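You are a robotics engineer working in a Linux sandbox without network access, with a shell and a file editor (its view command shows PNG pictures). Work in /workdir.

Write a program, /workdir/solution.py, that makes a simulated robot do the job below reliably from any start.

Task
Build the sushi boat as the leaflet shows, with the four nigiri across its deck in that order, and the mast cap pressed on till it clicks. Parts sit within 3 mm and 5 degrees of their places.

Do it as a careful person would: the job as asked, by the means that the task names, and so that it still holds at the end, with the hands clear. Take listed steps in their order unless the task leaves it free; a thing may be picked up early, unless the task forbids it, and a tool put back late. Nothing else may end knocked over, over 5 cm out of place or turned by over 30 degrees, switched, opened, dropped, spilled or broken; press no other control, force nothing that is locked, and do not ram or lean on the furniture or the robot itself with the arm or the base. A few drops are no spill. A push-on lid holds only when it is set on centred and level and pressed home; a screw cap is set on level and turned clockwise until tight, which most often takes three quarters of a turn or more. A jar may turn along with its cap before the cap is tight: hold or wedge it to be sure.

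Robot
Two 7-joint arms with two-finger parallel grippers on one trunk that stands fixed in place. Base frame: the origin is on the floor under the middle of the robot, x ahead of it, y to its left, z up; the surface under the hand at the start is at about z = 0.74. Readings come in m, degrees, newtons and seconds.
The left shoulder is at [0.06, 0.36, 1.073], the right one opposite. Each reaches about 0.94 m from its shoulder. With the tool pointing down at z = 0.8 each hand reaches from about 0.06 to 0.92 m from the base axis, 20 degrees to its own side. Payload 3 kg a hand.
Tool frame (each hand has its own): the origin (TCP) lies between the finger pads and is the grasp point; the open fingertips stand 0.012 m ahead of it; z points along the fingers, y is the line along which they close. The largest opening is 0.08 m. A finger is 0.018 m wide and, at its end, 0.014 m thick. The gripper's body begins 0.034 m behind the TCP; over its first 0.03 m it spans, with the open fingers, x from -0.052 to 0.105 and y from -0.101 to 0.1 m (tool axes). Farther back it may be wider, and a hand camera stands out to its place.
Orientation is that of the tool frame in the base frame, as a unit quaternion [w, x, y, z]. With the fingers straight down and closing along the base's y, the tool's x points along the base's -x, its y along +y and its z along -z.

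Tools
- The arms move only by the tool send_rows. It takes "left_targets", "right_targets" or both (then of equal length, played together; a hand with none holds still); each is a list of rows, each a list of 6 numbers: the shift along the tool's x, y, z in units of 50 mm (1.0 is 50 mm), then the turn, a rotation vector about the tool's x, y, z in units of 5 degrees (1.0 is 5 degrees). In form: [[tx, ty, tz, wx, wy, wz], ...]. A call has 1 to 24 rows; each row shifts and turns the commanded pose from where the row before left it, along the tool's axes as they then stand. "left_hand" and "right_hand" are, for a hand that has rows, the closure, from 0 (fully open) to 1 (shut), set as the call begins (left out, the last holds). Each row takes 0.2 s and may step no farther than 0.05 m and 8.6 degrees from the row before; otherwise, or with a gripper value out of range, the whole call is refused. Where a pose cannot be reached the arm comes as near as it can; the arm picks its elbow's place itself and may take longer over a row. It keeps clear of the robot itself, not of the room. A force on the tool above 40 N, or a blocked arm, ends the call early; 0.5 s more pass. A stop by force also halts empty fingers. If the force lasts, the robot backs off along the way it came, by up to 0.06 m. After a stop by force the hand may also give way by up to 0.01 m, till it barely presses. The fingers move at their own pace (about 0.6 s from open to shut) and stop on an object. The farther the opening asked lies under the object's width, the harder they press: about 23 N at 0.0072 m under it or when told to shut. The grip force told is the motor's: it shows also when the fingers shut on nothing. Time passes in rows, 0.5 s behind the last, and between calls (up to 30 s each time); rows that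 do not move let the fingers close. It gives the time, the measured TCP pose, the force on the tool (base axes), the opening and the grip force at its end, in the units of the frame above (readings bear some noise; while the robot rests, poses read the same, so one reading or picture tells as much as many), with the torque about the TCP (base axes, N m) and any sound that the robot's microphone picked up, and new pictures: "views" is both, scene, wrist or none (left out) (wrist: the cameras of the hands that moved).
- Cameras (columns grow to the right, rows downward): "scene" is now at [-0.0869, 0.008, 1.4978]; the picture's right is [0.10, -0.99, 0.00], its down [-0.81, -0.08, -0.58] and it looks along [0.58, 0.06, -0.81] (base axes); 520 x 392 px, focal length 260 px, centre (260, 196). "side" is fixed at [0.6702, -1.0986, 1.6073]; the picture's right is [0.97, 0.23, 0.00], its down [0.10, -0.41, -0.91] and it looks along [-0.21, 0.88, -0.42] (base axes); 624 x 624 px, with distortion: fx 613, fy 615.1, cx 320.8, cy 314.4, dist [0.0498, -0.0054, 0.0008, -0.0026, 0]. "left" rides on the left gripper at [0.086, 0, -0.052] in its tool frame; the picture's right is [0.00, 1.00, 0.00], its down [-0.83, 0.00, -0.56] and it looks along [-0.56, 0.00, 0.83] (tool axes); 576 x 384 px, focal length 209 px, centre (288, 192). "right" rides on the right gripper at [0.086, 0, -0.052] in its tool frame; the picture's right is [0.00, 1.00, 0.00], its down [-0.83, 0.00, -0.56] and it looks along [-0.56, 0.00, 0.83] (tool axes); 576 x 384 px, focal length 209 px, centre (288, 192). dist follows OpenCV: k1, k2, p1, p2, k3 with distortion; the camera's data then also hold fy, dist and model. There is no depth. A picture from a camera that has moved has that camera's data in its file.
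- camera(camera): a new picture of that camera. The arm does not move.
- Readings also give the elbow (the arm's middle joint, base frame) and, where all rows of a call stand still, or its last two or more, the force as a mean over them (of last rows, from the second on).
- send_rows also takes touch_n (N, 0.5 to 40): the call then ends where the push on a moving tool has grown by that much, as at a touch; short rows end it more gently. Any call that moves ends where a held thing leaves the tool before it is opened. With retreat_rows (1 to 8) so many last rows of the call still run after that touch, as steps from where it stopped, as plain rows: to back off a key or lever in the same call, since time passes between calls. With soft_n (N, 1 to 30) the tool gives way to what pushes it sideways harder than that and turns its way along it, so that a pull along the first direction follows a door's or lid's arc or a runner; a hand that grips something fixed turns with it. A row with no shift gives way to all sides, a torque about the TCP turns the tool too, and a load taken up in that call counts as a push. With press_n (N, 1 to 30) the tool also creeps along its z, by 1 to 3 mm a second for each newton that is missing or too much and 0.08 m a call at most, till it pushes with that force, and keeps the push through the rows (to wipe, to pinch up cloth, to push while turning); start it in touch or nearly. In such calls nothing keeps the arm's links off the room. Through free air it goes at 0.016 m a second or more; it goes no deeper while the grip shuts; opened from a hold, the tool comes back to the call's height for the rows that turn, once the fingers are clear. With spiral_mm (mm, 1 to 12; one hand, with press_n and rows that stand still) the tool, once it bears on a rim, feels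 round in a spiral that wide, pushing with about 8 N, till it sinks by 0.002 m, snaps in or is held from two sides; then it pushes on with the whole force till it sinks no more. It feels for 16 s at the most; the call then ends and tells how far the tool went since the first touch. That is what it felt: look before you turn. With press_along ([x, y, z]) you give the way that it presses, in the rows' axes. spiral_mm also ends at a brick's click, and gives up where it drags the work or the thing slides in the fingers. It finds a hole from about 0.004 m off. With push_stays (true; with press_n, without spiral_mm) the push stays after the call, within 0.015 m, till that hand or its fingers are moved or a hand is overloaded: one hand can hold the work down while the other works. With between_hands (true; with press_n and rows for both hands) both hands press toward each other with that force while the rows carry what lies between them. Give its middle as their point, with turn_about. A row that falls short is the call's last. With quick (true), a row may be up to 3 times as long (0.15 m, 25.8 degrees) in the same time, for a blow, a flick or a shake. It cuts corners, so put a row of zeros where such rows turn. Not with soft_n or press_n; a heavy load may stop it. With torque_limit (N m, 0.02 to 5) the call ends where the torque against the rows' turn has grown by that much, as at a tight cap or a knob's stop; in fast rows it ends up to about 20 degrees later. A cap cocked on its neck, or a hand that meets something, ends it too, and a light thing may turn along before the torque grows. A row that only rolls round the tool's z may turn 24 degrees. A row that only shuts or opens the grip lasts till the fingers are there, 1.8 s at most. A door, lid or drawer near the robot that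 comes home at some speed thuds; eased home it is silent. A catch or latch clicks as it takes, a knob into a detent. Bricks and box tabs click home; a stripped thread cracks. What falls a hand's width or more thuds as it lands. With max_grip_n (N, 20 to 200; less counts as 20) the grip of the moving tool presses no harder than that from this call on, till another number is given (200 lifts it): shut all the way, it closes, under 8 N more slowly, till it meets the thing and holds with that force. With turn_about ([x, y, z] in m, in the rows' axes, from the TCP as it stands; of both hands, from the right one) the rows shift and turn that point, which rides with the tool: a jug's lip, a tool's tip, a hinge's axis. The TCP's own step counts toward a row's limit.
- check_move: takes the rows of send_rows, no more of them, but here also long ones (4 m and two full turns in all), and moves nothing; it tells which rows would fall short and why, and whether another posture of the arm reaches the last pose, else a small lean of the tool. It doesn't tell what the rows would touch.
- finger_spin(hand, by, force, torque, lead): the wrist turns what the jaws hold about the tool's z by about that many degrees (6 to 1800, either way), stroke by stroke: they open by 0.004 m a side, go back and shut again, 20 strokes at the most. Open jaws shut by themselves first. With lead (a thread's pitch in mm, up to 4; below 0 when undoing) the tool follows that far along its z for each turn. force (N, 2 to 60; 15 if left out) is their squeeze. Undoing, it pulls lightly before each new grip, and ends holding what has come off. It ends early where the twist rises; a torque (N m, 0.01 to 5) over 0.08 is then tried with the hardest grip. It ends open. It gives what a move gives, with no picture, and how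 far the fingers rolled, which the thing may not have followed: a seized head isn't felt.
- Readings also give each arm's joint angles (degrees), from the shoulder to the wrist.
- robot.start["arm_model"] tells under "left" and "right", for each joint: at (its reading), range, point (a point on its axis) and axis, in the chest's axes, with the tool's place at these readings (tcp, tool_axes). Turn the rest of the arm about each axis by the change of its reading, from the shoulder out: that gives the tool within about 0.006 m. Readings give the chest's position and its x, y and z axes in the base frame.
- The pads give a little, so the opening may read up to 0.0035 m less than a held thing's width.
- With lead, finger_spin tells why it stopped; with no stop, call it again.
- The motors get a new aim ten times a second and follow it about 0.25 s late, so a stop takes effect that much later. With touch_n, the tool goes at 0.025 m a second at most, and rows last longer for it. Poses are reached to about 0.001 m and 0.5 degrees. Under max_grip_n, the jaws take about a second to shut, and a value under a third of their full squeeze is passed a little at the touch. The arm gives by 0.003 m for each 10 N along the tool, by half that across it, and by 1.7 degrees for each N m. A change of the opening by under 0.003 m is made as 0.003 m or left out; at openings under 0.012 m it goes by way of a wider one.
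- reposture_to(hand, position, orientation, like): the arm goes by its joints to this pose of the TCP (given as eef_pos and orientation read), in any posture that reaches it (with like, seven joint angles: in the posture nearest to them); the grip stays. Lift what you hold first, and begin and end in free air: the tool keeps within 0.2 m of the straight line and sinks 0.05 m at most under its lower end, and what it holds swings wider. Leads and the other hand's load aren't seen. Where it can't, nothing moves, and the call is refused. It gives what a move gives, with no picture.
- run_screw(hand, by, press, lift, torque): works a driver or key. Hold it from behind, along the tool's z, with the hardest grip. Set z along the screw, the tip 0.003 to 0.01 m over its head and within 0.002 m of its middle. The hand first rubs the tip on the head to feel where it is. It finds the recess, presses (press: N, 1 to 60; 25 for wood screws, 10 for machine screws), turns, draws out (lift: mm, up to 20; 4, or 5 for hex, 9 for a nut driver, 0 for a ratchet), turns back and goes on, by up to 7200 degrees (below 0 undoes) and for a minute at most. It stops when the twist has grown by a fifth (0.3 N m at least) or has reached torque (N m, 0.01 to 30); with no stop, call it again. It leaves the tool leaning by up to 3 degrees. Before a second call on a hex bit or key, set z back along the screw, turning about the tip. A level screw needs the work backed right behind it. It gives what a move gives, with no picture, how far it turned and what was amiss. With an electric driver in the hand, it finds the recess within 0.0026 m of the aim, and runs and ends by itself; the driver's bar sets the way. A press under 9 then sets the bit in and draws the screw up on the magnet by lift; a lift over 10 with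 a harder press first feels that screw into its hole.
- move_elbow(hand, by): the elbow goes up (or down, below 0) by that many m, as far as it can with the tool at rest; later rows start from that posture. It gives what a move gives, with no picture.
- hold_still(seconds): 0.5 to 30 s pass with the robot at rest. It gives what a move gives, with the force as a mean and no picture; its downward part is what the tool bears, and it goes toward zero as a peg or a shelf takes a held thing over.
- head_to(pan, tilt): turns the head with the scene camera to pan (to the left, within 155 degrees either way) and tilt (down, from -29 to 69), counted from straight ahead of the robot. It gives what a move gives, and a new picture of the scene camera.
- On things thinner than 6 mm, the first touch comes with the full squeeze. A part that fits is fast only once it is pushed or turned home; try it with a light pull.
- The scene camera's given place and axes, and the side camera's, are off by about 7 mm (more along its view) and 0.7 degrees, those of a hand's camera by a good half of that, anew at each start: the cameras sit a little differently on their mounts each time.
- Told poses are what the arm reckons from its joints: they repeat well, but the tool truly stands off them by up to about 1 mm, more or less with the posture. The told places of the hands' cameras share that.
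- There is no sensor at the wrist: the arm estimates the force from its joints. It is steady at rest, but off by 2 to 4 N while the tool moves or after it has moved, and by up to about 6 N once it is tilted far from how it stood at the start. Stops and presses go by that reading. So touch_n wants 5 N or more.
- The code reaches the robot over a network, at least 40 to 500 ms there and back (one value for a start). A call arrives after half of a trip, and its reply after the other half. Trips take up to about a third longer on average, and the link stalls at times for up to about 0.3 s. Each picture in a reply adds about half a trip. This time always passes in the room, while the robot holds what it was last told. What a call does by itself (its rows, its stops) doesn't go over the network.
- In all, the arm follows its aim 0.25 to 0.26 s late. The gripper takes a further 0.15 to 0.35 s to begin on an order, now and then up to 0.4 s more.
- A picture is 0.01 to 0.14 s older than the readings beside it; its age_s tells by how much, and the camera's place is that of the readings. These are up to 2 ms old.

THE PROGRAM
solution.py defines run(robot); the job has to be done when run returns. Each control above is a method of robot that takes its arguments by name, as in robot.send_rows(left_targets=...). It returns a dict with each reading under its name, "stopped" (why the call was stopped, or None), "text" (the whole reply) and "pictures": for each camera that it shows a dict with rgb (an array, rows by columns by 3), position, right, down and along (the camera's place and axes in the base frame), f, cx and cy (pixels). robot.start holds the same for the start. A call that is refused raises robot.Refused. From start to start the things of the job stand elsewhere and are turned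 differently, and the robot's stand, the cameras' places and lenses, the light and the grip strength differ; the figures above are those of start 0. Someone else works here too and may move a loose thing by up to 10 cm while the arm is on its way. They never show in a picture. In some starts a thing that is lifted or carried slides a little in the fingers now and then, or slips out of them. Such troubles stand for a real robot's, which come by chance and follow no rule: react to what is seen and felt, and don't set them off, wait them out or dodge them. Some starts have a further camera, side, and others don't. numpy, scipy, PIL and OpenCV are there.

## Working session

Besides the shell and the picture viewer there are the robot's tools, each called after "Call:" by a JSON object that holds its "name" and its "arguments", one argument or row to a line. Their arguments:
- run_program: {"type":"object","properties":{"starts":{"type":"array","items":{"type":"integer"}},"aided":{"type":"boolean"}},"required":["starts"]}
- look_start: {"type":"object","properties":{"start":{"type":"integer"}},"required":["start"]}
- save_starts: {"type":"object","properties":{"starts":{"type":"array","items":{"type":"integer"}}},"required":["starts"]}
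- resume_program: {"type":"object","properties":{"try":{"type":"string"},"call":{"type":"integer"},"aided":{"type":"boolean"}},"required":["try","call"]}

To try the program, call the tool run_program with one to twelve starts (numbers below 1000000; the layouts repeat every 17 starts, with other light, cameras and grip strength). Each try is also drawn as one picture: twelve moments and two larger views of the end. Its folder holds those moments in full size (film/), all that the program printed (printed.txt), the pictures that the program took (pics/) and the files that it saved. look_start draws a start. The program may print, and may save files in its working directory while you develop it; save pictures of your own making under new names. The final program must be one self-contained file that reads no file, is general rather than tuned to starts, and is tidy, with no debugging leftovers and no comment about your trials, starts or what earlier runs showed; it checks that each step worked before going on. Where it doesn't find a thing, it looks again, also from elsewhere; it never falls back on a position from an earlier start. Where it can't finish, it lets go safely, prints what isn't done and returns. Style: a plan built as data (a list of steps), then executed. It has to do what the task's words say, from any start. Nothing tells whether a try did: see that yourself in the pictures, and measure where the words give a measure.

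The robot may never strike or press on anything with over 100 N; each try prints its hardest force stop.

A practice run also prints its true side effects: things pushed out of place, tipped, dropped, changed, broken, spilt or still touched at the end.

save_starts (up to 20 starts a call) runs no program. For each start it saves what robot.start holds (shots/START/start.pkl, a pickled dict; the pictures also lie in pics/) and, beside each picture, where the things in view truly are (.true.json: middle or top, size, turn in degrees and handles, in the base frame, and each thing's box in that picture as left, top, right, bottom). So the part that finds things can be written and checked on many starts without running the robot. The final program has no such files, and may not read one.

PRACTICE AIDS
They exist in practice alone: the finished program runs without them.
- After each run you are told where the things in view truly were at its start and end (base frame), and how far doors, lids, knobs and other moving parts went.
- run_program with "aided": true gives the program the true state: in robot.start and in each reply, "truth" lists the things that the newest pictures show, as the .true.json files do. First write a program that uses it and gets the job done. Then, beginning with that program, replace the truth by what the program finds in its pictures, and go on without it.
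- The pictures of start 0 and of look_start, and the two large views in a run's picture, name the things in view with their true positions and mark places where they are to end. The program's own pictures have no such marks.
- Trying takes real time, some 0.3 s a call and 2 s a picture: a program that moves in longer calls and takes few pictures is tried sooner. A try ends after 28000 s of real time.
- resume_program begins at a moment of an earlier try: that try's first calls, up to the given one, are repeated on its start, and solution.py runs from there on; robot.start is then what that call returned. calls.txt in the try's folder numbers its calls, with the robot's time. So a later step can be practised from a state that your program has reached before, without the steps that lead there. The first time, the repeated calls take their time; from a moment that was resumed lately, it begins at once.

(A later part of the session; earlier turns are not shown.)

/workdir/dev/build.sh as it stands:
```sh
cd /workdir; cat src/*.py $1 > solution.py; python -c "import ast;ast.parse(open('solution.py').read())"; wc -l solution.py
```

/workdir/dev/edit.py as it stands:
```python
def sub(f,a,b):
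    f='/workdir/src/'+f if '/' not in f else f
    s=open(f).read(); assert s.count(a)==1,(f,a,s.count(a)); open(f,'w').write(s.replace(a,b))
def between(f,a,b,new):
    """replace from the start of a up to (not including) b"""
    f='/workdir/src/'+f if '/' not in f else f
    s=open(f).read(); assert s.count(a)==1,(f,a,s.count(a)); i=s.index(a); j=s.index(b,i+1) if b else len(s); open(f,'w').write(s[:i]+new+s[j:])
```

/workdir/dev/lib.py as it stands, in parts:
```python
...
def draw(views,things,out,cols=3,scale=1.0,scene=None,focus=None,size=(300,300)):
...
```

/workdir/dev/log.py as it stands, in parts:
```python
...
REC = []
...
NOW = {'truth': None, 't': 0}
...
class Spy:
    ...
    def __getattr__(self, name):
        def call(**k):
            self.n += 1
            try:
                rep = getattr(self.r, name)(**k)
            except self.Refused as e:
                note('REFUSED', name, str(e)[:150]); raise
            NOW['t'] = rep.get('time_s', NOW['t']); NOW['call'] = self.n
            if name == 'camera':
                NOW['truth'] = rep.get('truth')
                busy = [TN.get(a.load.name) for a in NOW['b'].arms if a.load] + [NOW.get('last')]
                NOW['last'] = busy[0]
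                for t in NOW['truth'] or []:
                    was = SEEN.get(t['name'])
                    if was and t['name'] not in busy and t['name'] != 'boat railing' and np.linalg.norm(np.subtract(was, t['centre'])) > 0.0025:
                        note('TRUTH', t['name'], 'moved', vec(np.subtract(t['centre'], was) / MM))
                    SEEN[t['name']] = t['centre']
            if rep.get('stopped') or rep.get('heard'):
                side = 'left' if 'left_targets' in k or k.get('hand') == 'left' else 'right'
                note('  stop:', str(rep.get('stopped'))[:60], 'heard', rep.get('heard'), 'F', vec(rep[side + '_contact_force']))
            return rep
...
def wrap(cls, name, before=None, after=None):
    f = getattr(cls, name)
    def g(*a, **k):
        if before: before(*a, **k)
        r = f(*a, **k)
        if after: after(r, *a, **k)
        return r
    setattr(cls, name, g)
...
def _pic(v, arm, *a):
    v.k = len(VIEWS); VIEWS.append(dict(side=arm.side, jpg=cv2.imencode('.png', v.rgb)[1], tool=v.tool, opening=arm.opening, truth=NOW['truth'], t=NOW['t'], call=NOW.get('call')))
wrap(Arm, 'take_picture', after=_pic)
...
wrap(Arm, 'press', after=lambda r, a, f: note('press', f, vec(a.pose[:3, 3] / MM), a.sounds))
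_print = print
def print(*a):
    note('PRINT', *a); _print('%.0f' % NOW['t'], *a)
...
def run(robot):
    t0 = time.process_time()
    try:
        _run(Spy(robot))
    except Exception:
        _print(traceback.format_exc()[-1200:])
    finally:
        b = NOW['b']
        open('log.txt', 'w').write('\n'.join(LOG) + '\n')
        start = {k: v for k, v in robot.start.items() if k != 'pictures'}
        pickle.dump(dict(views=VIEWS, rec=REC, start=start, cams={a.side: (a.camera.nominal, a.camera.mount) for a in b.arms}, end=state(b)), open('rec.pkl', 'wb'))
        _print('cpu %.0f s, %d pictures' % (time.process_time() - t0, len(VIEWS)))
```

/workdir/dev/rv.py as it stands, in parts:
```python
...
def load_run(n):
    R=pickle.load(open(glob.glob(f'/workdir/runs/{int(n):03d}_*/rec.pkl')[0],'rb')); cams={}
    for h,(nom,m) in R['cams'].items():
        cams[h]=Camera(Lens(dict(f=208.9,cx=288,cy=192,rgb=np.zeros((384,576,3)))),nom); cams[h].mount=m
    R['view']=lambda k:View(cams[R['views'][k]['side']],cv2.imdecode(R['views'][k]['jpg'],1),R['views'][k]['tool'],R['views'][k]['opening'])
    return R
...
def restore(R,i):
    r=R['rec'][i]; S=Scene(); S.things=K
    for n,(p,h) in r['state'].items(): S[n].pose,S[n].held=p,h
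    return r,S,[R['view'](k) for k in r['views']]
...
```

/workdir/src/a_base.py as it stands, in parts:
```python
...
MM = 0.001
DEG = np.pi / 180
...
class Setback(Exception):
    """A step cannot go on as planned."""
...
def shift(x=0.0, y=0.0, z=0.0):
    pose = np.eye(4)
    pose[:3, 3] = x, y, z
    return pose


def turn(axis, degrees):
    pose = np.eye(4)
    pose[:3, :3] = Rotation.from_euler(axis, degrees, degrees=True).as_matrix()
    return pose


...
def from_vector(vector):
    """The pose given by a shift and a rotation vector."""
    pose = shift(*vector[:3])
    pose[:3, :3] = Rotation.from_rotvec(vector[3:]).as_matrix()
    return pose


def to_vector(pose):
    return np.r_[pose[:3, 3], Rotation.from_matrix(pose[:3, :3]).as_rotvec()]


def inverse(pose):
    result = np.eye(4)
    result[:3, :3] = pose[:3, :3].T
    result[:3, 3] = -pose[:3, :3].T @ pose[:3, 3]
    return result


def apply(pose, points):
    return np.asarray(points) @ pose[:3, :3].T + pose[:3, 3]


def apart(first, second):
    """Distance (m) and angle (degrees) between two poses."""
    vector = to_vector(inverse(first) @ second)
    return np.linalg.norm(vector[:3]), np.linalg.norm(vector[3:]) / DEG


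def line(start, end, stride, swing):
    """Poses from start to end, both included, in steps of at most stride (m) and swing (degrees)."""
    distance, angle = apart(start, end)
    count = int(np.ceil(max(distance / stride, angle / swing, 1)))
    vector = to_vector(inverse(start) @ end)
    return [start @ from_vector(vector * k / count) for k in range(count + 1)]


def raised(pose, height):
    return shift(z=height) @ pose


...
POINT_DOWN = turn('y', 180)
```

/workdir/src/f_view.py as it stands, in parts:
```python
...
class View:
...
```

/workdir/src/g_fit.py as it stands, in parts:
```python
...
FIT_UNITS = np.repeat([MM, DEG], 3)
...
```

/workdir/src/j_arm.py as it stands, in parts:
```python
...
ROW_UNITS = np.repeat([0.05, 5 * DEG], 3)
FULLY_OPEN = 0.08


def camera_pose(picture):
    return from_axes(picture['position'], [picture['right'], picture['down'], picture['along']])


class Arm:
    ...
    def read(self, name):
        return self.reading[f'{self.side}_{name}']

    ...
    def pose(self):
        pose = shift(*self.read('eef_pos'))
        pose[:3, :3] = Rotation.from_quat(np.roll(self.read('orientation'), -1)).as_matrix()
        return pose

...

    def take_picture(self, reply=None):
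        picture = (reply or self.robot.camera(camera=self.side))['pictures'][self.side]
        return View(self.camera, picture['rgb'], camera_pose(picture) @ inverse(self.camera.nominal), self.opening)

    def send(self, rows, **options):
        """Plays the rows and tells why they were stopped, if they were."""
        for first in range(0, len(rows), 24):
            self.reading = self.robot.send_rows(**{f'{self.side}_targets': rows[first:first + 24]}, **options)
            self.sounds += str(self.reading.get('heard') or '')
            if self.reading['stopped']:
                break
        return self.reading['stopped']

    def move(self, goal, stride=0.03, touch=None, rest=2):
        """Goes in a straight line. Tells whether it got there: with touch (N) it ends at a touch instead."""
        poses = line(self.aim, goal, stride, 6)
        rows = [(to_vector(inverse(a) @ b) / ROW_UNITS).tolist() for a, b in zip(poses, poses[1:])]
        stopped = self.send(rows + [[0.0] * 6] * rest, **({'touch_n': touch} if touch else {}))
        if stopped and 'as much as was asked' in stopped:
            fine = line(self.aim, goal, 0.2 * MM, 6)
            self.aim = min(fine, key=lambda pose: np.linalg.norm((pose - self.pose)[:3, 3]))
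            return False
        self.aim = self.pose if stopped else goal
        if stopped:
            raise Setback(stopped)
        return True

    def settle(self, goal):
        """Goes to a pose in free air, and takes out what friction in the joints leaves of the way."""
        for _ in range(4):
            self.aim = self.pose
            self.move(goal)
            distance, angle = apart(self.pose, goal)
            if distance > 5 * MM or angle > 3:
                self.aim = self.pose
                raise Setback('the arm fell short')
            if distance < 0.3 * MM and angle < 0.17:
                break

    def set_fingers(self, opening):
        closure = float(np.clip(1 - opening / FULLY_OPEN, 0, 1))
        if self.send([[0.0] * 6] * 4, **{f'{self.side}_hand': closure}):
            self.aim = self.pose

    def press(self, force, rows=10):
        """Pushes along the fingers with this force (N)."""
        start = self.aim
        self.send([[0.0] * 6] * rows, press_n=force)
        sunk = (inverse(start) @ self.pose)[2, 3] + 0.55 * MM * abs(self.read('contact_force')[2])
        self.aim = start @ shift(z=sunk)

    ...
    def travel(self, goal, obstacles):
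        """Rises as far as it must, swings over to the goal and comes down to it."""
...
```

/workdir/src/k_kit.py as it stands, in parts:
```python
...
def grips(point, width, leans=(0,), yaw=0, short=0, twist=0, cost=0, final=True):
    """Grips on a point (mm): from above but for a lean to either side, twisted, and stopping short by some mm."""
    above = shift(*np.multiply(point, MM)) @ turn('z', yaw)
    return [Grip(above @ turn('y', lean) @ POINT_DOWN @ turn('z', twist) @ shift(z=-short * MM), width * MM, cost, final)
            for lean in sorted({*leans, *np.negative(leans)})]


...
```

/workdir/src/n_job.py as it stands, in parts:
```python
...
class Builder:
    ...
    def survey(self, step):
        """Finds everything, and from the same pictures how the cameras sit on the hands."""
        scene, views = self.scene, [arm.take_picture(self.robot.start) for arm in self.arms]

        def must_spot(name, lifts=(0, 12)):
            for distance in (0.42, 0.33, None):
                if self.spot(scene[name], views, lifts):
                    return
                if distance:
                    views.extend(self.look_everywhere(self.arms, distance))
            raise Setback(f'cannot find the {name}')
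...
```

```bash
cd /workdir; tail -n +15 runs/016_start3/log.txt | cut -c1-150 | head -48
```

```text
  72.0 APPROACH deck left cost0.0 w8 open26 lean0 [100.3 0.0 26.0] call 39
 119.0  #14 spot deck 2 views ratio1.03 sup0.76 moved0 err[0.6 -1.4 -0.5] yaw0.2 tilt0/0
 119.0 GRASP deck
 137.7  #15 deck held 0.32>0.91  [-2.6 0.1 1.1 -0.3 0.3 -0.3] err[2.6 -0.6 -1.0] yaw-0.5 tilt1/0
 137.7   gap7.8 force25.6 in hand [-2.7 -0.6 2.1 -0.3 0.3 -0.3] bias [-0.6 -0.2 -0.3 -0.1 -1.2 0.3]
 137.7 INSERT deck call 58
 145.8  #16 deck held 0.53>0.83  [-0.0 0.1 0.0 -0.2 0.0 -0.1] err[-0.4 -0.6 -1.9] yaw0.1 tilt0/1
 145.8  #17 hull  0.72>0.81  [-0.5 0.1 -0.1 -0.0 -0.0 0.0] err[0.0 -0.2 -0.1] yaw0.5 tilt0/0
 152.6  #18 deck held 0.54>0.82  [0.2 0.1 -0.3 -0.3 0.1 -0.2] err[-0.5 -0.9 -1.5] yaw0.6 tilt0/1
 152.6  #19 hull  0.82>0.82  [-0.0 -0.0 -0.0 -0.0 -0.0 0.0] err[0.0 -0.3 -0.0] yaw0.5 tilt0/0
 159.5  #20 deck held 0.56>0.84  [0.0 0.1 -0.1 -0.3 0.0 -0.1] err[-0.7 -0.7 -1.4] yaw0.6 tilt0/0
 159.5  #21 hull  0.82>0.83  [-0.0 -0.0 -0.1 -0.0 -0.0 0.0] err[0.0 -0.3 -0.1] yaw0.5 tilt0/0
 168.7   stop: stopped in row 7 (left hand): the force on the tool changed  heard None F [1.2 1.5 1.9]
 168.7  #22 deck held 0.50>0.76  [0.0 -0.1 -0.5 0.5 1.8 0.4] err[-0.7 -1.4 -2.8] yaw0.2 tilt0/1
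 171.1   stop: stopped in row 4 (left hand): the force on the tool changed  heard None F [1.9 1.6 0.9]
 171.1  #23 deck held 0.56>0.76  [0.0 0.1 0.1 -0.2 0.4 -0.2] err[0.5 -0.8 -1.0] yaw-0.3 tilt2/1
 173.8 PRINT Setback: the deck did not go home
 173.8 RECOVER
 176.3 INSERT deck call 84
 180.8  #24 deck held 0.45>0.78  [-0.4 0.2 0.5 -0.7 -0.3 -0.6] err[0.8 -0.9 -0.7] yaw-0.6 tilt1/1
 180.8  #25 hull  0.81>0.80  [0.1 0.2 -0.1 -0.0 -0.0 -0.1] err[0.1 -0.1 -0.1] yaw0.5 tilt0/0
 184.7  #26 deck held 0.42>0.76  [-0.2 0.2 0.4 -0.7 -0.3 -0.6] err[0.5 -0.5 -0.6] yaw-0.6 tilt0/1
 184.7  #27 hull  0.80>0.81  [-0.1 -0.0 0.0 -0.0 -0.0 0.1] err[0.0 -0.1 0.0] yaw0.5 tilt0/0
 191.6  #28 deck held 0.46>0.81  [-0.8 0.2 1.0 -0.8 -0.8 -0.5] err[0.1 -0.9 -0.3] yaw-0.6 tilt0/1
 191.6  #29 hull  0.82>0.83  [-0.0 -0.1 -0.1 -0.1 -0.0 0.0] err[0.0 -0.3 -0.1] yaw0.5 tilt0/0
 201.0   stop: stopped in row 8 (left hand): the force on the tool changed  heard None F [1.1 1.3 1.6]
 201.0  #30 deck held 0.60>0.78  [0.7 0.0 -0.8 0.2 1.2 0.1] err[-1.3 -1.5 -3.0] yaw0.5 tilt0/1
 203.5   stop: stopped in row 5 (left hand): the force on the tool changed  heard None F [1.1 2.1 1.5]
 203.5  #31 deck held 0.34>0.78  [-0.4 -0.2 0.0 0.3 0.7 0.4] err[-0.8 -1.0 -2.0] yaw0.2 tilt1/1
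 206.0 PRINT Setback: the deck did not go home
 206.0 RECOVER
 208.5 INSERT deck call 106
 213.1  #32 deck held 0.33>0.80  [-0.6 -0.1 0.2 -0.1 0.1 -0.0] err[-0.5 -1.7 -2.3] yaw0.7 tilt0/0
 213.1  #33 hull  0.77>0.80  [0.1 -0.1 -0.3 -0.0 0.0 -0.1] err[0.1 -0.4 -0.3] yaw0.5 tilt0/0
 220.1  #34 deck held 0.29>0.79  [-0.5 0.1 0.1 -0.3 0.1 -0.2] err[-1.0 -1.4 -2.0] yaw0.2 tilt0/1
 220.1  #35 hull  0.82>0.82  [-0.0 0.1 0.0 0.0 -0.0 0.0] err[0.1 -0.3 0.0] yaw0.5 tilt0/0
 227.1  #36 deck held 0.33>0.87  [-1.5 -0.9 1.6 -0.1 -0.6 0.1] err[-0.1 -1.2 -1.9] yaw0.2 tilt0/0
 227.1  #37 hull  0.82>0.81  [-0.1 -0.0 -0.1 -0.1 -0.0 0.0] err[0.0 -0.4 -0.1] yaw0.5 tilt0/0
 232.0   stop: stopped in row 8 (left hand): the force on the tool changed  heard None F [0.8 2.2 0.4]
 232.0  #38 deck held 0.59>0.77  [0.7 -0.0 -1.9 -0.6 -3.6 -0.2] err[-1.7 -0.7 -3.7] yaw0.5 tilt0/0
 234.4   stop: stopped in row 4 (left hand): the force on the tool changed  heard None F [0.7 1.7 -0.8]
 234.4  #39 deck held 0.72>0.78  [0.5 0.2 0.9 0.8 2.5 -0.2] err[-1.8 -1.0 -3.0] yaw0.7 tilt2/0
 236.9 PRINT Setback: the deck did not go home
 236.9 RECOVER
 239.4 INSERT deck call 127
 244.0  #40 deck held 0.48>0.85  [-0.1 -0.1 -0.3 -0.2 -0.2 0.1] err[-1.3 -0.2 -3.1] yaw0.5 tilt2/1
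 244.0  #41 hull  0.85>0.81  [0.1 0.1 -0.1 0.0 0.0 -0.0] err[0.2 -0.2 -0.1] yaw0.5 tilt0/0
 250.8  #42 deck held 0.53>0.85  [0.1 -0.1 -0.5 -0.2 -0.1 0.1] err[-1.1 -0.4 -2.4] yaw0.4 tilt0/1
```

```bash
cd /workdir; export OMP_NUM_THREADS=1 OPENBLAS_NUM_THREADS=1; sed -n 46,84p runs/016_start3/calls.txt | tr '\n' ';'; cat > dev/q2.py <<'E'
exec(open('/workdir/dev/rv.py').read().split("if __name__")[0])
R=load_run(16)
r,S,V=restore(R,14); p=r['result'][0]; d=S['deck']
print((p@turn('z',180)@d.grips[0].pose)[:3,3]*1000, np.degrees(np.arctan2(p[1,0],p[0,0])))
for k in range(14,24):
    v=R['views'][k]; T=v['tool']; t=[t for t in v['truth'] if 'deck' in t['name']][0]
    print(k,v['t'],T[:3,3]*1000,to_vector(T@POINT_DOWN)[3:]/DEG,t['centre'],t['yaw'],t['tilt'],t['foot_top_z'],apply(inverse(T),t['centre'])*1000)
r,S,V=restore(R,15); ims=[]
for k in (16,17):
    ims.append(draw([R['view'](k)],[S['deck']],None,1,2.6,[])[100:700,600:1400])
cv2.imwrite('/workdir/v/d.png',np.hstack(ims))
E
python dev/q2.py
```

```text
46 116.9 s camera;47 119.0 s send_rows;48 119.4 s camera;49 123.8 s send_rows;50 125.3 s send_rows;51 126.8 s send_rows;52 128.3 s send_rows;53 129.8 s send_rows;54 133.1 s send_rows;55 135.2 s send_rows;56 135.6 s camera;57 137.7 s send_rows;58 138.2 s camera;59 140.2 s send_rows;60 141.8 s reposture_to;61 143.3 s send_rows;62 143.7 s camera;63 145.8 s send_rows;64 146.2 s camera;65 148.1 s send_rows;66 149.6 s send_rows;67 151.1 s send_rows;68 152.6 s send_rows;69 153.0 s camera;70 155.0 s send_rows;71 156.5 s send_rows;72 158.0 s send_rows;73 159.5 s send_rows;74 159.9 s camera;75 161.9 s send_rows;76 163.4 s send_rows;77 164.9 s send_rows;78 166.4 s send_rows;79 168.7 s send_rows;80 169.1 s camera;81 171.1 s send_rows;82 171.6 s camera;83 173.8 s send_rows;84 176.3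 s send_rows;[410.68  -7.62 765.26] 87.23631861954448
14 116.5 [361.73 -42.22 835.75] [  0.37   0.26 177.37] [0.415, 0.094, 0.754] -93.0 0 [0.74, 0.768] [  47.31 -138.76   81.15]
15 119.0 [412.74  -9.21 815.44] [  0.35   0.27 177.36] [0.415, 0.094, 0.754] -93.0 0 [0.74, 0.768] [  -2.25 -103.4    61.12]
16 135.2 [412.2   -9.03 765.97] [ -0.45  -0.12 177.52] [0.414, 0.093, 0.754] -93.0 0 [0.74, 0.768] [  -2.68 -101.99   12.1 ]
17 137.7 [412.24  -9.58 780.72] [ -1.02  -0.28 177.54] [0.414, 0.092, 0.769] -92.0 0 [0.754, 0.783] [  -2.74 -101.52   12.03]
18 143.3 [533.09   7.26 864.4 ] [  -0.44    0.67 -177.11] [0.526, 0.109, 0.852] -87.0 1 [0.838, 0.867] [  -1.89 -101.87   13.19]
19 145.8 [580.8   44.8  844.98] [  -0.41    0.66 -177.13] [0.573, 0.146, 0.833] -87.0 1 [0.819, 0.848] [  -2.68 -101.37   12.76]
20 152.6 [580.58  45.66 831.82] [  -0.55    0.28 -176.66] [0.572, 0.147, 0.819] -87.0 1 [0.804, 0.834] [  -2.58 -101.62   13.18]
21 159.5 [580.28  45.74 824.39] [  -0.02    0.79 -176.64] [0.572, 0.147, 0.812] -87.0 0 [0.798, 0.827] [  -2.33 -101.46   13.3 ]
22 168.7 [580.51  45.04 817.35] [  -0.07    0.46 -177.1 ] [0.573, 0.147, 0.806] -87.0 1 [0.791, 0.82] [  -2.34 -102.15   11.89]
23 171.1 [580.55  45.32 817.06] [  -0.7     0.36 -177.14] [0.573, 0.147, 0.805] -87.0 1 [0.79, 0.82] [  -2.37 -101.88   12.51]
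```

View /workdir/v/d.png

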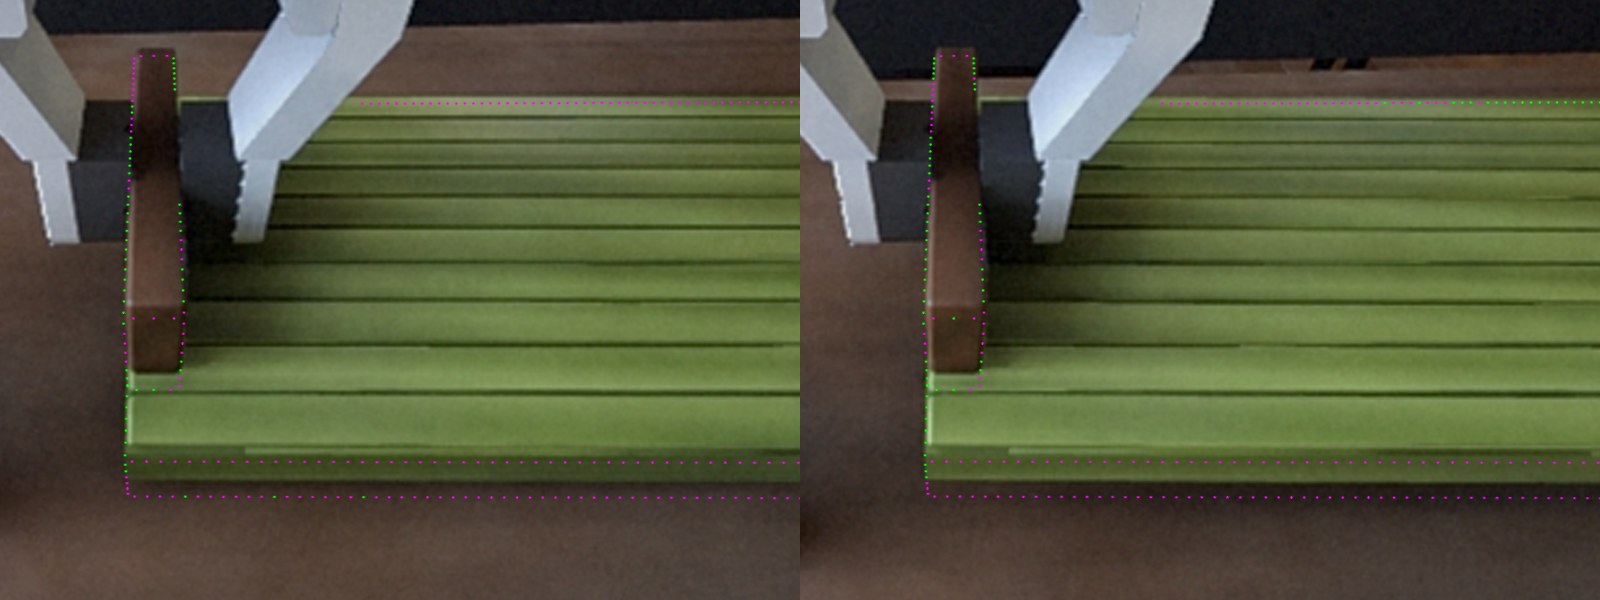

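```bash
cd /workdir; cat > dev/x1.py <<'E'


def run(robot):
    np.set_printoptions(precision=2, suppress=True, linewidth=150)
    arm = Arm(robot, 'left'); none = np.zeros((0, 3))
    for yaw, place in ((177, (0.41, 0.0, 1.0)), (60, (0.55, 0.3, 1.0))):
        goal = shift(*place) @ turn('z', yaw) @ POINT_DOWN
        arm.travel(goal, none)
        v = arm.take_picture()
        print('view vs pose', to_vector(inverse(arm.pose) @ v.tool) / FIT_UNITS)
        for dz in (0, -0.012, -0.008):
            goal = raised(goal, dz)
            for i in range(4):
                arm.aim = arm.pose
                arm.move(goal)
                print(dz, i, to_vector(inverse(goal) @ arm.pose) / FIT_UNITS)
            arm.reading = robot.hold_still(seconds=2)
            print('  held', to_vector(inverse(goal) @ arm.pose) / FIT_UNITS)
E
bash dev/build.sh dev/x1.py; cat /tmp/all8.txt
```

```text
1782 solution.py
```

Call:
{"name": "run_program", "arguments": {
  "starts": [3],
  "aided": true
}}

```text
start 3: the program crashed; ended at 5 s after 6 calls; force stops 0; side effects: none; picture: runs/017_start3/film.png
truly, at the start (base frame, m): boat hull middle [0.573, 0.102, 0.782], turned -87.0 degrees; bamboo deck middle [0.415, 0.094, 0.754], turned -93.0 degrees; boat cabin middle [0.535, 0.434, 0.763], turned 68.0 degrees; cabin roof middle [0.566, 0.584, 0.756], turned 101.0 degrees; boat railing middle [0.334, -0.179, 0.752], turned -95.0 degrees; boat railing middle [0.443, -0.124, 0.752], turned -102.0 degrees; boat mast middle [0.525, -0.235, 0.834], turned -90.0 degrees; boat sail middle [0.61, -0.197, 0.809], turned -90.0 degrees; tuna nigiri middle [0.416, 0.559, 0.753], turned -83.0 degrees; omelette nigiri middle [0.639, 0.437, 0.753], turned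 -18.0 degrees; prawn nigiri middle [0.376, 0.362, 0.765], turned -20.0 degrees; mackerel nigiri middle [0.64, 0.512, 0.753], turned 120.0 degrees; mast cap middle [0.705, -0.161, 0.749], turned 54.0 degrees; sushi slate middle [0.388, 0.406, 0.746], turned -94.0 degrees
truly, at the end (base frame, m): boat hull middle [0.573, 0.102, 0.782], turned -87.0 degrees; bamboo deck middle [0.415, 0.094, 0.754], turned -93.0 degrees; boat cabin middle [0.535, 0.434, 0.763], turned 68.0 degrees; cabin roof middle [0.566, 0.584, 0.756], turned 101.0 degrees; boat railing middle [0.334, -0.179, 0.752], turned -95.0 degrees; boat railing middle [0.443, -0.124, 0.752], turned -102.0 degrees; boat mast middle [0.525, -0.235, 0.834], turned -90.0 degrees; boat sail middle [0.61, -0.197, 0.809], turned -90.0 degrees; tuna nigiri middle [0.416, 0.559, 0.753], turned -83.0 degrees; omelette nigiri middle [0.639, 0.437, 0.753], turned -18.0 degrees; prawn nigiri middle [0.376, 0.362, 0.765], turned -20.0 degrees; mackerel nigiri middle [0.64, 0.512, 0.753], turned 120.0 degrees; mast cap middle [0.705, -0.161, 0.749], turned 54.0 degrees
Traceback (most recent call last):
  File "solution.py", line 1772, in run
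    arm.travel(goal, none)
    ~~~~~~~~~~^^^^^^^^^^^^
  File "solution.py", line 1156, in travel
    raise Setback('found no free way')
<run_path>.Setback: found no free way
```

```bash
cd /workdir; sed -i "s/^    for yaw, place in/    other = Arm(robot, 'right'); other.travel(other.home, none)\n    for yaw, place in/" dev/x1.py; bash dev/build.sh dev/x1.py; cat /tmp/all8.txt
```

```text
1783 solution.py
```

Call:
{"name": "run_program", "arguments": {
  "starts": [3],
  "aided": true
}}

```text
start 3: the program ran to its end; ended at 72 s after 38 calls; force stops 0; side effects: none; picture: runs/018_start3/film.png
truly, at the start (base frame, m): boat hull middle [0.573, 0.102, 0.782], turned -87.0 degrees; bamboo deck middle [0.415, 0.094, 0.754], turned -93.0 degrees; boat cabin middle [0.535, 0.434, 0.763], turned 68.0 degrees; cabin roof middle [0.566, 0.584, 0.756], turned 101.0 degrees; boat railing middle [0.334, -0.179, 0.752], turned -95.0 degrees; boat railing middle [0.443, -0.124, 0.752], turned -102.0 degrees; boat mast middle [0.525, -0.235, 0.834], turned -90.0 degrees; boat sail middle [0.61, -0.197, 0.809], turned -90.0 degrees; tuna nigiri middle [0.416, 0.559, 0.753], turned -83.0 degrees; omelette nigiri middle [0.639, 0.437, 0.753], turned -18.0 degrees; prawn nigiri middle [0.376, 0.362, 0.765], turned -20.0 degrees; mackerel nigiri middle [0.64, 0.512, 0.753], turned 120.0 degrees; mast cap middle [0.705, -0.161, 0.749], turned 54.0 degrees; sushi slate middle [0.388, 0.406, 0.746], turned -94.0 degrees
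truly, at the end (base frame, m): boat hull middle [0.573, 0.102, 0.782], turned -87.0 degrees; bamboo deck middle [0.415, 0.094, 0.754], turned -93.0 degrees; boat cabin middle [0.535, 0.434, 0.763], turned 68.0 degrees; cabin roof middle [0.566, 0.584, 0.756], turned 101.0 degrees; boat railing middle [0.334, -0.179, 0.752], turned -95.0 degrees; boat railing middle [0.443, -0.124, 0.752], turned -102.0 degrees; boat mast middle [0.525, -0.235, 0.834], turned -90.0 degrees; boat sail middle [0.61, -0.197, 0.809], turned -90.0 degrees; tuna nigiri middle [0.416, 0.559, 0.753], turned -83.0 degrees; omelette nigiri middle [0.639, 0.437, 0.753], turned -18.0 degrees; prawn nigiri middle [0.376, 0.362, 0.765], turned -20.0 degrees; mackerel nigiri middle [0.64, 0.512, 0.753], turned 120.0 degrees; mast cap middle [0.705, -0.161, 0.749], turned 54.0 degrees; sushi slate middle [0.388, 0.406, 0.746], turned -94.0 degrees; sushi boat leaflet middle [0.857, 0.183, 0.873], turned -92.0 degrees
view vs pose [1.52 1.99 0.03 0.03 0.07 0.01]
0 0 [-0.49  0.13 -0.5  -0.   -0.11 -0.14]
0 1 [ 0.49 -0.13  0.5   0.13  0.46  0.44]
0 2 [ 0.69 -0.14  0.5  -0.   -0.11 -0.14]
0 3 [-0.69  0.24 -0.7  -0.   -0.11 -0.14]
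  held [-0.69  0.24 -0.7  -0.   -0.11 -0.14]
-0.012 0 [-0.11 -0.19  0.   -0.   -0.11 -0.14]
-0.012 1 [-0.12 -0.29 -0.1  -0.   -0.11  0.44]
-0.012 2 [-0.09  0.2   0.8   0.24  0.45 -0.14]
-0.012 3 [ 0.2  -0.01 -0.7  -0.46  0.01 -0.14]
  held [ 0.1  -0.01 -0.7  -0.46  0.01 -0.14]
-0.008 0 [ 0.19 -0.21  0.2  -0.   -0.11 -0.14]
-0.008 1 [ 0.19 -0.21  0.2  -0.   -0.11  0.44]
-0.008 2 [ 0.19 -0.21  0.1  -0.   -0.11 -0.14]
-0.008 3 [-0.9  -0.05  0.2  -0.   -0.11 -0.14]
  held [-0.9  -0.05  0.3  -0.   -0.11 -0.14]
view vs pose [ 1.2  -0.06 -0.09 -0.    0.04  0.05]
0 0 [-0.06 -0.31 -0.6  -0.21  0.14 -0.26]
0 1 [ 0.16 -0.32  0.4  -0.21  0.14 -0.26]
0 2 [-0.14 -0.04 -0.4   0.21 -0.14  0.25]
0 3 [-0.14 -0.04 -0.3   0.21 -0.14  0.25]
  held [-0.02  0.36  0.4   0.21 -0.14  0.25]
-0.012 0 [ 0.09 -0.05 -0.4  -0.21  0.14 -0.16]
-0.012 1 [ 0.09 -0.05 -0.5  -0.21  0.14 -0.16]
-0.012 2 [ 0.26 -0.15  0.6   0.21 -0.14  0.25]
-0.012 3 [ 0.01  0.22  0.2   0.21 -0.14 -0.16]
  held [ 0.01  0.22  0.1   0.21 -0.14 -0.16]
-0.008 0 [-0.27 -0.07 -0.2  -0.21  0.14 -0.16]
-0.008 1 [-0.27 -0.07  0.8  -0.11  0.2   0.25]
-0.008 2 [ 0.01  0.22 -0.6   0.11 -0.2  -0.26]
-0.008 3 [-0.07  0.27  0.2   0.21 -0.14  0.25]
  held [-0.07  0.27  0.2   0.21 -0.14  0.25]
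```

```bash
cd /workdir; cat > dev/x1.py <<'E'


def run(robot):
    np.set_printoptions(precision=2, suppress=True, linewidth=250)
    arm = Arm(robot, 'left'); none = np.zeros((0, 3))
    out = open('x.txt', 'w')
    goal = shift(0.55, 0.3, 1.0) @ turn('z', 60) @ POINT_DOWN
    arm.travel(goal, none)
    Z = [0.0] * 6
    def err():
        return to_vector(inverse(goal) @ arm.pose) / FIT_UNITS
    print(arm.reading['left_orientation'], arm.reading['left_eef_pos'], arm.reading['left_joint angles'], file=out)
    for i in range(4):
        arm.send([Z] * 2); print('zero', err(), file=out)
    for axis, size in ((5, 0.1), (4, 0.1), (0, 0.25), (2, 0.25)):
        res = []
        for sign in [1] * 7 + [-1] * 7:
            row = np.zeros(6); row[axis] = sign * size
            arm.send([(row * FIT_UNITS / ROW_UNITS).tolist(), Z]); res.append(err())
        print(axis, size, np.array(res)[:, axis], 'last', err(), file=out)
    arm.send([Z], views='wrist'); print(list(arm.reading['pictures']), file=out)
    p = arm.reading['pictures']['left']; print(p['position'], p['right'], file=out)
    print('view vs pose', to_vector(inverse(arm.pose) @ arm.take_picture(arm.reading).tool) / FIT_UNITS, file=out)
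    print('view vs pose', to_vector(inverse(arm.pose) @ arm.take_picture().tool) / FIT_UNITS, file=out)
    for h in ('left', 'right'):
        print(Arm(robot, h).camera.nominal[:3, 3] * 1000, file=out)
    out.close(); print(open('x.txt').read())
E
bash dev/build.sh dev/x1.py; cat /tmp/all8.txt
```

```text
1791 solution.py
 0 st 0.80/0.12 cams 0.1/0.02 0.4/0.05 46s
 1 st 0.80/0.15 cams 0.3/0.04 0.2/0.02 78s
 2 st 0.81/0.14 cams 0.0/0.03 0.8/0.09 56s
 3 st 0.78/0.16 cap 1/7  cams 0.3/0.01 0.1/0.02 49s
 4 st 0.69/0.16 cap 1/5  cams 0.5/0.05 1.2/0.16 64s
 5 st 0.78/0.17 leaf 7/0  cap 0/6  cams 0.1/0.01 0.3/0.04 62s
 6 st 0.82/0.10 cams 0.3/0.04 0.5/0.06 60s
 7 st 0.83/0.12 leaf 5/0  cams 0.3/0.02 0.9/0.12 52s
 8 st 0.75/0.14 cams 0.2/0.03 0.5/0.06 58s
 9 st 0.75/0.07 mast 0/4  cap 0/4  cams 0.4/0.04 0.2/0.02 66s
10 st 0.75/0.11 cap 0/5  cams 0.3/0.04 0.5/0.06 69s
11 st 0.84/0.09 leaf 3/0  cap 2/18! cams 0.2/0.01 0.1/0.02 60s
12 st 0.81/0.12 cams 0.2/0.03 0.2/0.03 56s
13 st 0.77/0.13 cams 0.3/0.05 0.3/0.03 49s
14 st 0.85/0.19 cams 0.3/0.03 0.5/0.07 98s
15 st 0.82/0.17 cap 0/6  cams 0.4/0.04 0.4/0.04 48s
16 st 0.73/0.07 leaf 6/0  cams 0.3/0.01 0.3/0.03 57s
17 st 0.84/0.09 cams 0.2/0.02 0.1/0.01 51s
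21 st 0.76/0.13 cams 0.1/0.01 0.3/0.03 71s
22 st 0.81/0.16 cams 0.3/0.04 0.9/0.12 60s
23 st 0.78/0.13 omel 3/1  cap 1/5  cams 0.2/0.04 0.1/0.01 54s
25 st 0.70/0.07 cams 0.3/0.03 0.8/0.08 72s
27 st 0.78/0.13 cams 0.3/0.05 0.2/0.03 77s
29 st 0.74/0.10 leaf 6/0  cams 0.3/0.03 0.2/0.01 76s
30 st 0.81/0.10 cap 0/10  cams 0.4/0.05 0.3/0.04 60s
```

Call:
{"name": "run_program", "arguments": {
  "starts": [3],
  "aided": true
}}

```text
start 3: the program ran to its end; ended at 84 s after 64 calls; force stops 0; side effects: none; picture: runs/019_start3/film.png
truly, at the start (base frame, m): boat hull middle [0.573, 0.102, 0.782], turned -87.0 degrees; bamboo deck middle [0.415, 0.094, 0.754], turned -93.0 degrees; boat cabin middle [0.535, 0.434, 0.763], turned 68.0 degrees; cabin roof middle [0.566, 0.584, 0.756], turned 101.0 degrees; boat railing middle [0.334, -0.179, 0.752], turned -95.0 degrees; boat railing middle [0.443, -0.124, 0.752], turned -102.0 degrees; boat mast middle [0.525, -0.235, 0.834], turned -90.0 degrees; boat sail middle [0.61, -0.197, 0.809], turned -90.0 degrees; tuna nigiri middle [0.416, 0.559, 0.753], turned -83.0 degrees; omelette nigiri middle [0.639, 0.437, 0.753], turned -18.0 degrees; prawn nigiri middle [0.376, 0.362, 0.765], turned -20.0 degrees; mackerel nigiri middle [0.64, 0.512, 0.753], turned 120.0 degrees; mast cap middle [0.705, -0.161, 0.749], turned 54.0 degrees; sushi slate middle [0.388, 0.406, 0.746], turned -94.0 degrees
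truly, at the end (base frame, m): boat hull middle [0.573, 0.102, 0.782], turned -87.0 degrees; bamboo deck middle [0.415, 0.094, 0.754], turned -93.0 degrees; boat cabin middle [0.535, 0.434, 0.763], turned 68.0 degrees; cabin roof middle [0.566, 0.584, 0.756], turned 101.0 degrees; boat railing middle [0.334, -0.179, 0.752], turned -95.0 degrees; boat railing middle [0.443, -0.124, 0.752], turned -102.0 degrees; boat mast middle [0.525, -0.235, 0.834], turned -90.0 degrees; boat sail middle [0.61, -0.197, 0.809], turned -90.0 degrees; tuna nigiri middle [0.416, 0.559, 0.753], turned -83.0 degrees; omelette nigiri middle [0.639, 0.437, 0.753], turned -18.0 degrees; prawn nigiri middle [0.376, 0.362, 0.765], turned -20.0 degrees; mackerel nigiri middle [0.64, 0.512, 0.753], turned 120.0 degrees; mast cap middle [0.705, -0.161, 0.749], turned 54.0 degrees; sushi slate middle [0.388, 0.406, 0.746], turned -94.0 degrees; sushi boat leaflet middle [0.857, 0.183, 0.873], turned -92.0 degrees
[0.0, -0.5, 0.866, 0.0] [0.5496, 0.3001, 1.0003] [4.9, -4.1, 2.0, 134.6, 0.3, 49.4, 66.7]
zero [ 0.11  0.4  -0.3  -0.    0.   -0.  ]
zero [ 0.11  0.4  -0.3  -0.    0.   -0.  ]
zero [ 0.11  0.4  -0.3  -0.    0.   -0.  ]
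zero [ 0.11  0.4  -0.3  -0.    0.   -0.  ]
5 0.1 [-0.   -0.    0.51  0.51  0.51  0.51  0.51  0.51  0.51  0.51  0.51  0.51 -0.   -0.  ] last [-0.19 -0.12  0.5  -0.    0.   -0.  ]
4 0.1 [0.   0.   0.   0.   0.   0.57 0.57 0.47 0.47 0.57 0.47 0.   0.   0.  ] last [-0.19 -0.12  0.5   0.    0.    0.1 ]
0 0.25 [-0.19  0.58  0.58  0.58  1.2   1.2   1.2   1.2   1.2   1.2   0.37  0.51  0.51  0.51] last [ 0.51 -0.52  0.4  -0.    0.   -0.  ]
2 0.25 [0.4 0.4 1.  0.9 0.9 1.9 1.8 1.8 1.8 0.6 0.8 0.7 0.7 0.7] last [ 0.07 -0.27  0.7   0.    0.    0.1 ]
['left']
[0.51 0.22 1.05] [-0.87  0.5  -0.  ]
view vs pose [ 1.39 -0.2   0.51  0.07  0.07  0.06]
view vs pose [ 1.39 -0.21  0.5   0.07  0.07  0.06]
[ 85.7  -1.  -52. ]
[ 86.6  -0.8 -51.2]
```

```bash
cd /workdir; cat > dev/x1.py <<'E'


def run(robot):
    np.set_printoptions(precision=2, suppress=True, linewidth=250)
    arm = Arm(robot, 'left'); none = np.zeros((0, 3))
    g0 = shift(0.55, 0.3, 1.0) @ turn('z', 60) @ POINT_DOWN
    arm.travel(g0, none)
    Z = [0.0] * 6
    rng = np.random.default_rng(0)
    def row(a, b):
        return (to_vector(inverse(a) @ b) / ROW_UNITS).tolist()
    for mm, deg in ((0, 0), (2, 0.8), (3, 1.2), (6, 2.4)):
        E = []; F = []
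        for i in range(6):
            goal = g0 @ from_vector(rng.normal(size=6) * [3, 3, 3, .5, .5, .5] * FIT_UNITS)
            kick = goal @ shift(z=-mm * MM) @ turn('z', deg)
            arm.send([row(arm.aim, kick), Z, row(kick, goal), Z, Z]); arm.aim = goal
            E.append(to_vector(inverse(goal) @ arm.pose) / FIT_UNITS)
            arm.move(raised(goal, -0.01), 0.002, touch=10)
            F.append(to_vector(inverse(arm.aim) @ arm.pose) / FIT_UNITS)
        print(mm, deg, 'mean', np.mean(E, 0), 'sd', np.std(E, 0), 'down', np.mean(F, 0), np.std(F, 0))
    for i in range(3):
        arm.send([Z], views='wrist')
        v = arm.take_picture(arm.reading)
        print('view vs pose', to_vector(inverse(arm.pose) @ v.tool) / FIT_UNITS)
        arm.move(raised(arm.aim, 0.0007))
E
bash dev/build.sh dev/x1.py
```

```text
1790 solution.py
```

Call:
{"name": "run_program", "arguments": {
  "starts": [3],
  "aided": true
}}

```text
start 3: the program ran to its end; ended at 116 s after 56 calls; force stops 0; side effects: none; picture: runs/020_start3/film.png
truly, at the start (base frame, m): boat hull middle [0.573, 0.102, 0.782], turned -87.0 degrees; bamboo deck middle [0.415, 0.094, 0.754], turned -93.0 degrees; boat cabin middle [0.535, 0.434, 0.763], turned 68.0 degrees; cabin roof middle [0.566, 0.584, 0.756], turned 101.0 degrees; boat railing middle [0.334, -0.179, 0.752], turned -95.0 degrees; boat railing middle [0.443, -0.124, 0.752], turned -102.0 degrees; boat mast middle [0.525, -0.235, 0.834], turned -90.0 degrees; boat sail middle [0.61, -0.197, 0.809], turned -90.0 degrees; tuna nigiri middle [0.416, 0.559, 0.753], turned -83.0 degrees; omelette nigiri middle [0.639, 0.437, 0.753], turned -18.0 degrees; prawn nigiri middle [0.376, 0.362, 0.765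], turned -20.0 degrees; mackerel nigiri middle [0.64, 0.512, 0.753], turned 120.0 degrees; mast cap middle [0.705, -0.161, 0.749], turned 54.0 degrees; sushi slate middle [0.388, 0.406, 0.746], turned -94.0 degrees
truly, at the end (base frame, m): boat hull middle [0.573, 0.102, 0.782], turned -87.0 degrees; bamboo deck middle [0.415, 0.094, 0.754], turned -93.0 degrees; boat cabin middle [0.535, 0.434, 0.763], turned 68.0 degrees; cabin roof middle [0.566, 0.584, 0.756], turned 101.0 degrees; boat railing middle [0.334, -0.179, 0.752], turned -95.0 degrees; boat railing middle [0.443, -0.124, 0.752], turned -102.0 degrees; boat mast middle [0.525, -0.235, 0.834], turned -90.0 degrees; boat sail middle [0.61, -0.197, 0.809], turned -90.0 degrees; tuna nigiri middle [0.416, 0.559, 0.753], turned -83.0 degrees; omelette nigiri middle [0.639, 0.437, 0.753], turned -18.0 degrees; prawn nigiri middle [0.376, 0.362, 0.765], turned -20.0 degrees; mackerel nigiri middle [0.64, 0.512, 0.753], turned 120.0 degrees; mast cap middle [0.705, -0.161, 0.749], turned 54.0 degrees; sushi slate middle [0.388, 0.406, 0.746], turned -94.0 degrees; sushi boat leaflet middle [0.857, 0.183, 0.873], turned -92.0 degrees
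0 0 mean [-0.64  0.09  0.71 -0.07  0.29 -0.18] sd [0.27 0.23 0.47 0.11 0.2  0.12] down [-0.66  0.14  0.62 -0.07  0.29 -0.18] [0.23 0.27 0.29 0.11 0.2  0.12]
2 0.8 mean [-0.72  0.23  0.95 -0.    0.19 -0.  ] sd [0.13 0.24 0.24 0.09 0.1  0.12] down [-0.75  0.04  0.55 -0.    0.19  0.01] [0.26 0.31 0.22 0.09 0.1  0.14]
3 1.2 mean [-0.98  0.38  1.44 -0.02  0.31 -0.03] sd [0.2  0.18 0.39 0.12 0.16 0.06] down [-1.    0.38  1.78 -0.02  0.31 -0.03] [0.22 0.12 0.41 0.12 0.16 0.06]
6 2.4 mean [-1.02  0.76  2.43  0.09  0.22 -0.  ] sd [0.17 0.29 0.34 0.12 0.09 0.14] down [-0.98  0.66  2.29  0.09  0.24  0.02] [0.18 0.3  0.18 0.12 0.13 0.1 ]
view vs pose [ 1.26 -0.11  0.47  0.04  0.09  0.01]
view vs pose [ 1.26 -0.11  0.47  0.03  0.09  0.01]
view vs pose [ 1.12 -0.14 -0.03  0.02  0.09  0.01]
```

```bash
cd /workdir; python - <<'E'
exec(open('dev/edit.py').read())
between('j_arm.py','    def take_picture(','    def send(','''    def take_picture(self):
        if self.side not in self.reading.get('pictures', {}):
            self.send([STILL], views='wrist')
        picture = self.reading['pictures'][self.side]
        tool = camera_pose(picture) @ inverse(self.camera.nominal)
        tool[:3, 3] = self.pose[:3, 3]
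        return View(self.camera, picture['rgb'], tool, self.opening)

''')
between('j_arm.py','    def settle(','    def set_fingers','''    def settle(self, goal):
        """Goes to a pose in free air. The arm ignores tiny steps, so each try comes in from a little way off."""
        aside = raised(goal, 3 * MM) @ turn('z', 1.2)
        for _ in range(4):
            stopped = self.send(rows_along(line(self.aim, aside, 0.03, 6)) + [STILL, *rows_along([aside, goal]), STILL])
            self.aim = self.pose
            distance, angle = apart(self.pose, goal)
            if stopped or distance > 6 * MM or angle > 3:
                raise Setback(stopped or 'the arm fell short')
            if distance < 0.4 * MM and angle < 0.17:
                break

''')
sub('j_arm.py',"""        poses = line(self.aim, goal, stride, 6)
        rows = [(to_vector(inverse(a) @ b) / ROW_UNITS).tolist() for a, b in zip(poses, poses[1:])]
        stopped = self.send(rows + [[0.0] * 6] * rest, **({'touch_n': touch} if touch else {}))
""","""        rows = rows_along(line(self.aim, goal, stride, 6)) + [STILL] * rest
        stopped = self.send(rows, **({'touch_n': touch} if touch else {}))
""")
sub('j_arm.py',"def camera_pose(","""def rows_along(poses):
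    return [(to_vector(inverse(a) @ b) / ROW_UNITS).tolist() for a, b in zip(poses, poses[1:])]


def camera_pose(""")
sub('j_arm.py',"FULLY_OPEN = 0.08","STILL = [0.0] * 6\nFULLY_OPEN = 0.08")
sub('j_arm.py',"[[0.0] * 6] * 4","[STILL] * 4")
sub('j_arm.py',"[[0.0] * 6] * rows","[STILL] * rows")
sub('j_arm.py',"""        self.aim = self.pose
        if self.reading['stopped']:""","""        self.aim = self.pose if self.reading['stopped'] else pose
        if self.reading['stopped']:""")
sub('n_job.py',"arm.take_picture(self.robot.start)","arm.take_picture()")
sub('dev/log.py',"if name == 'camera':","if k.get('views'):")
sub('dev/log.py',"tool=v.tool,","tool=v.tool, told=camera_pose(arm.reading['pictures'][arm.side]), read=arm.pose,")
sub('dev/log.py',"_print = print\n","""def _settle0(a, goal):
    NOW['n0'] = NOW.get('call')
wrap(Arm, 'settle', _settle0, lambda r, a, goal: SETTLE.append((NOW['call'] - NOW['n0'], *to_vector(inverse(goal) @ a.pose) / FIT_UNITS)))
SETTLE = []
_print = print
""")
sub('dev/log.py',"rec=REC,","rec=REC, settle=SETTLE,")
E
bash dev/build.sh dev/log.py
```

```text
1894 solution.py
```

Call:
{"name": "run_program", "arguments": {
  "starts": [3],
  "aided": true
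}}

```text
start 3: the program ran to its end; ended at 504 s after 257 calls; force stops 0; side effects: none; picture: runs/021_start3/film.png
truly, at the start (base frame, m): boat hull middle [0.573, 0.102, 0.782], turned -87.0 degrees; bamboo deck middle [0.415, 0.094, 0.754], turned -93.0 degrees; boat cabin middle [0.535, 0.434, 0.763], turned 68.0 degrees; cabin roof middle [0.566, 0.584, 0.756], turned 101.0 degrees; boat railing middle [0.334, -0.179, 0.752], turned -95.0 degrees; boat railing middle [0.443, -0.124, 0.752], turned -102.0 degrees; boat mast middle [0.525, -0.235, 0.834], turned -90.0 degrees; boat sail middle [0.61, -0.197, 0.809], turned -90.0 degrees; tuna nigiri middle [0.416, 0.559, 0.753], turned -83.0 degrees; omelette nigiri middle [0.639, 0.437, 0.753], turned -18.0 degrees; prawn nigiri middle [0.376, 0.362, 0.765], turned -20.0 degrees; mackerel nigiri middle [0.64, 0.512, 0.753], turned 120.0 degrees; mast cap middle [0.705, -0.161, 0.749], turned 54.0 degrees; sushi slate middle [0.388, 0.406, 0.746], turned -94.0 degrees
truly, at the end (base frame, m): boat hull middle [0.573, 0.102, 0.782], turned -86.0 degrees; bamboo deck middle [0.422, 0.094, 0.754], turned -93.0 degrees; boat cabin middle [0.535, 0.434, 0.763], turned 68.0 degrees; cabin roof middle [0.566, 0.584, 0.756], turned 101.0 degrees; boat railing middle [0.334, -0.179, 0.752], turned -95.0 degrees; boat railing middle [0.443, -0.124, 0.752], turned -102.0 degrees; boat mast middle [0.525, -0.235, 0.834], turned -90.0 degrees; boat sail middle [0.61, -0.197, 0.809], turned -90.0 degrees; tuna nigiri middle [0.416, 0.559, 0.753], turned -83.0 degrees; omelette nigiri middle [0.639, 0.437, 0.753], turned -18.0 degrees; prawn nigiri middle [0.376, 0.362, 0.765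], turned -20.0 degrees; mackerel nigiri middle [0.64, 0.512, 0.753], turned 120.0 degrees; mast cap middle [0.705, -0.161, 0.749], turned 54.0 degrees; sushi slate middle [0.388, 0.406, 0.746], turned -94.0 degrees
188 Setback: the deck did not go home
231 Setback: the deck did not go home
274 Setback: the deck did not go home
313 Setback: the deck did not go home
349 Setback: the deck did not go home
391 Setback: the deck did not go home
434 Setback: the deck did not go home
476 Setback: the deck did not go home
476 Stopped: the deck did not go home. Not done: build in deck, build in railing, build in other railing, build in cabin, build in roof, build in tuna, build in omelette, build in prawn, build in mackerel, build in mast, build in sail, build in cap, press home cap
cpu 83 s, 67 pictures
```

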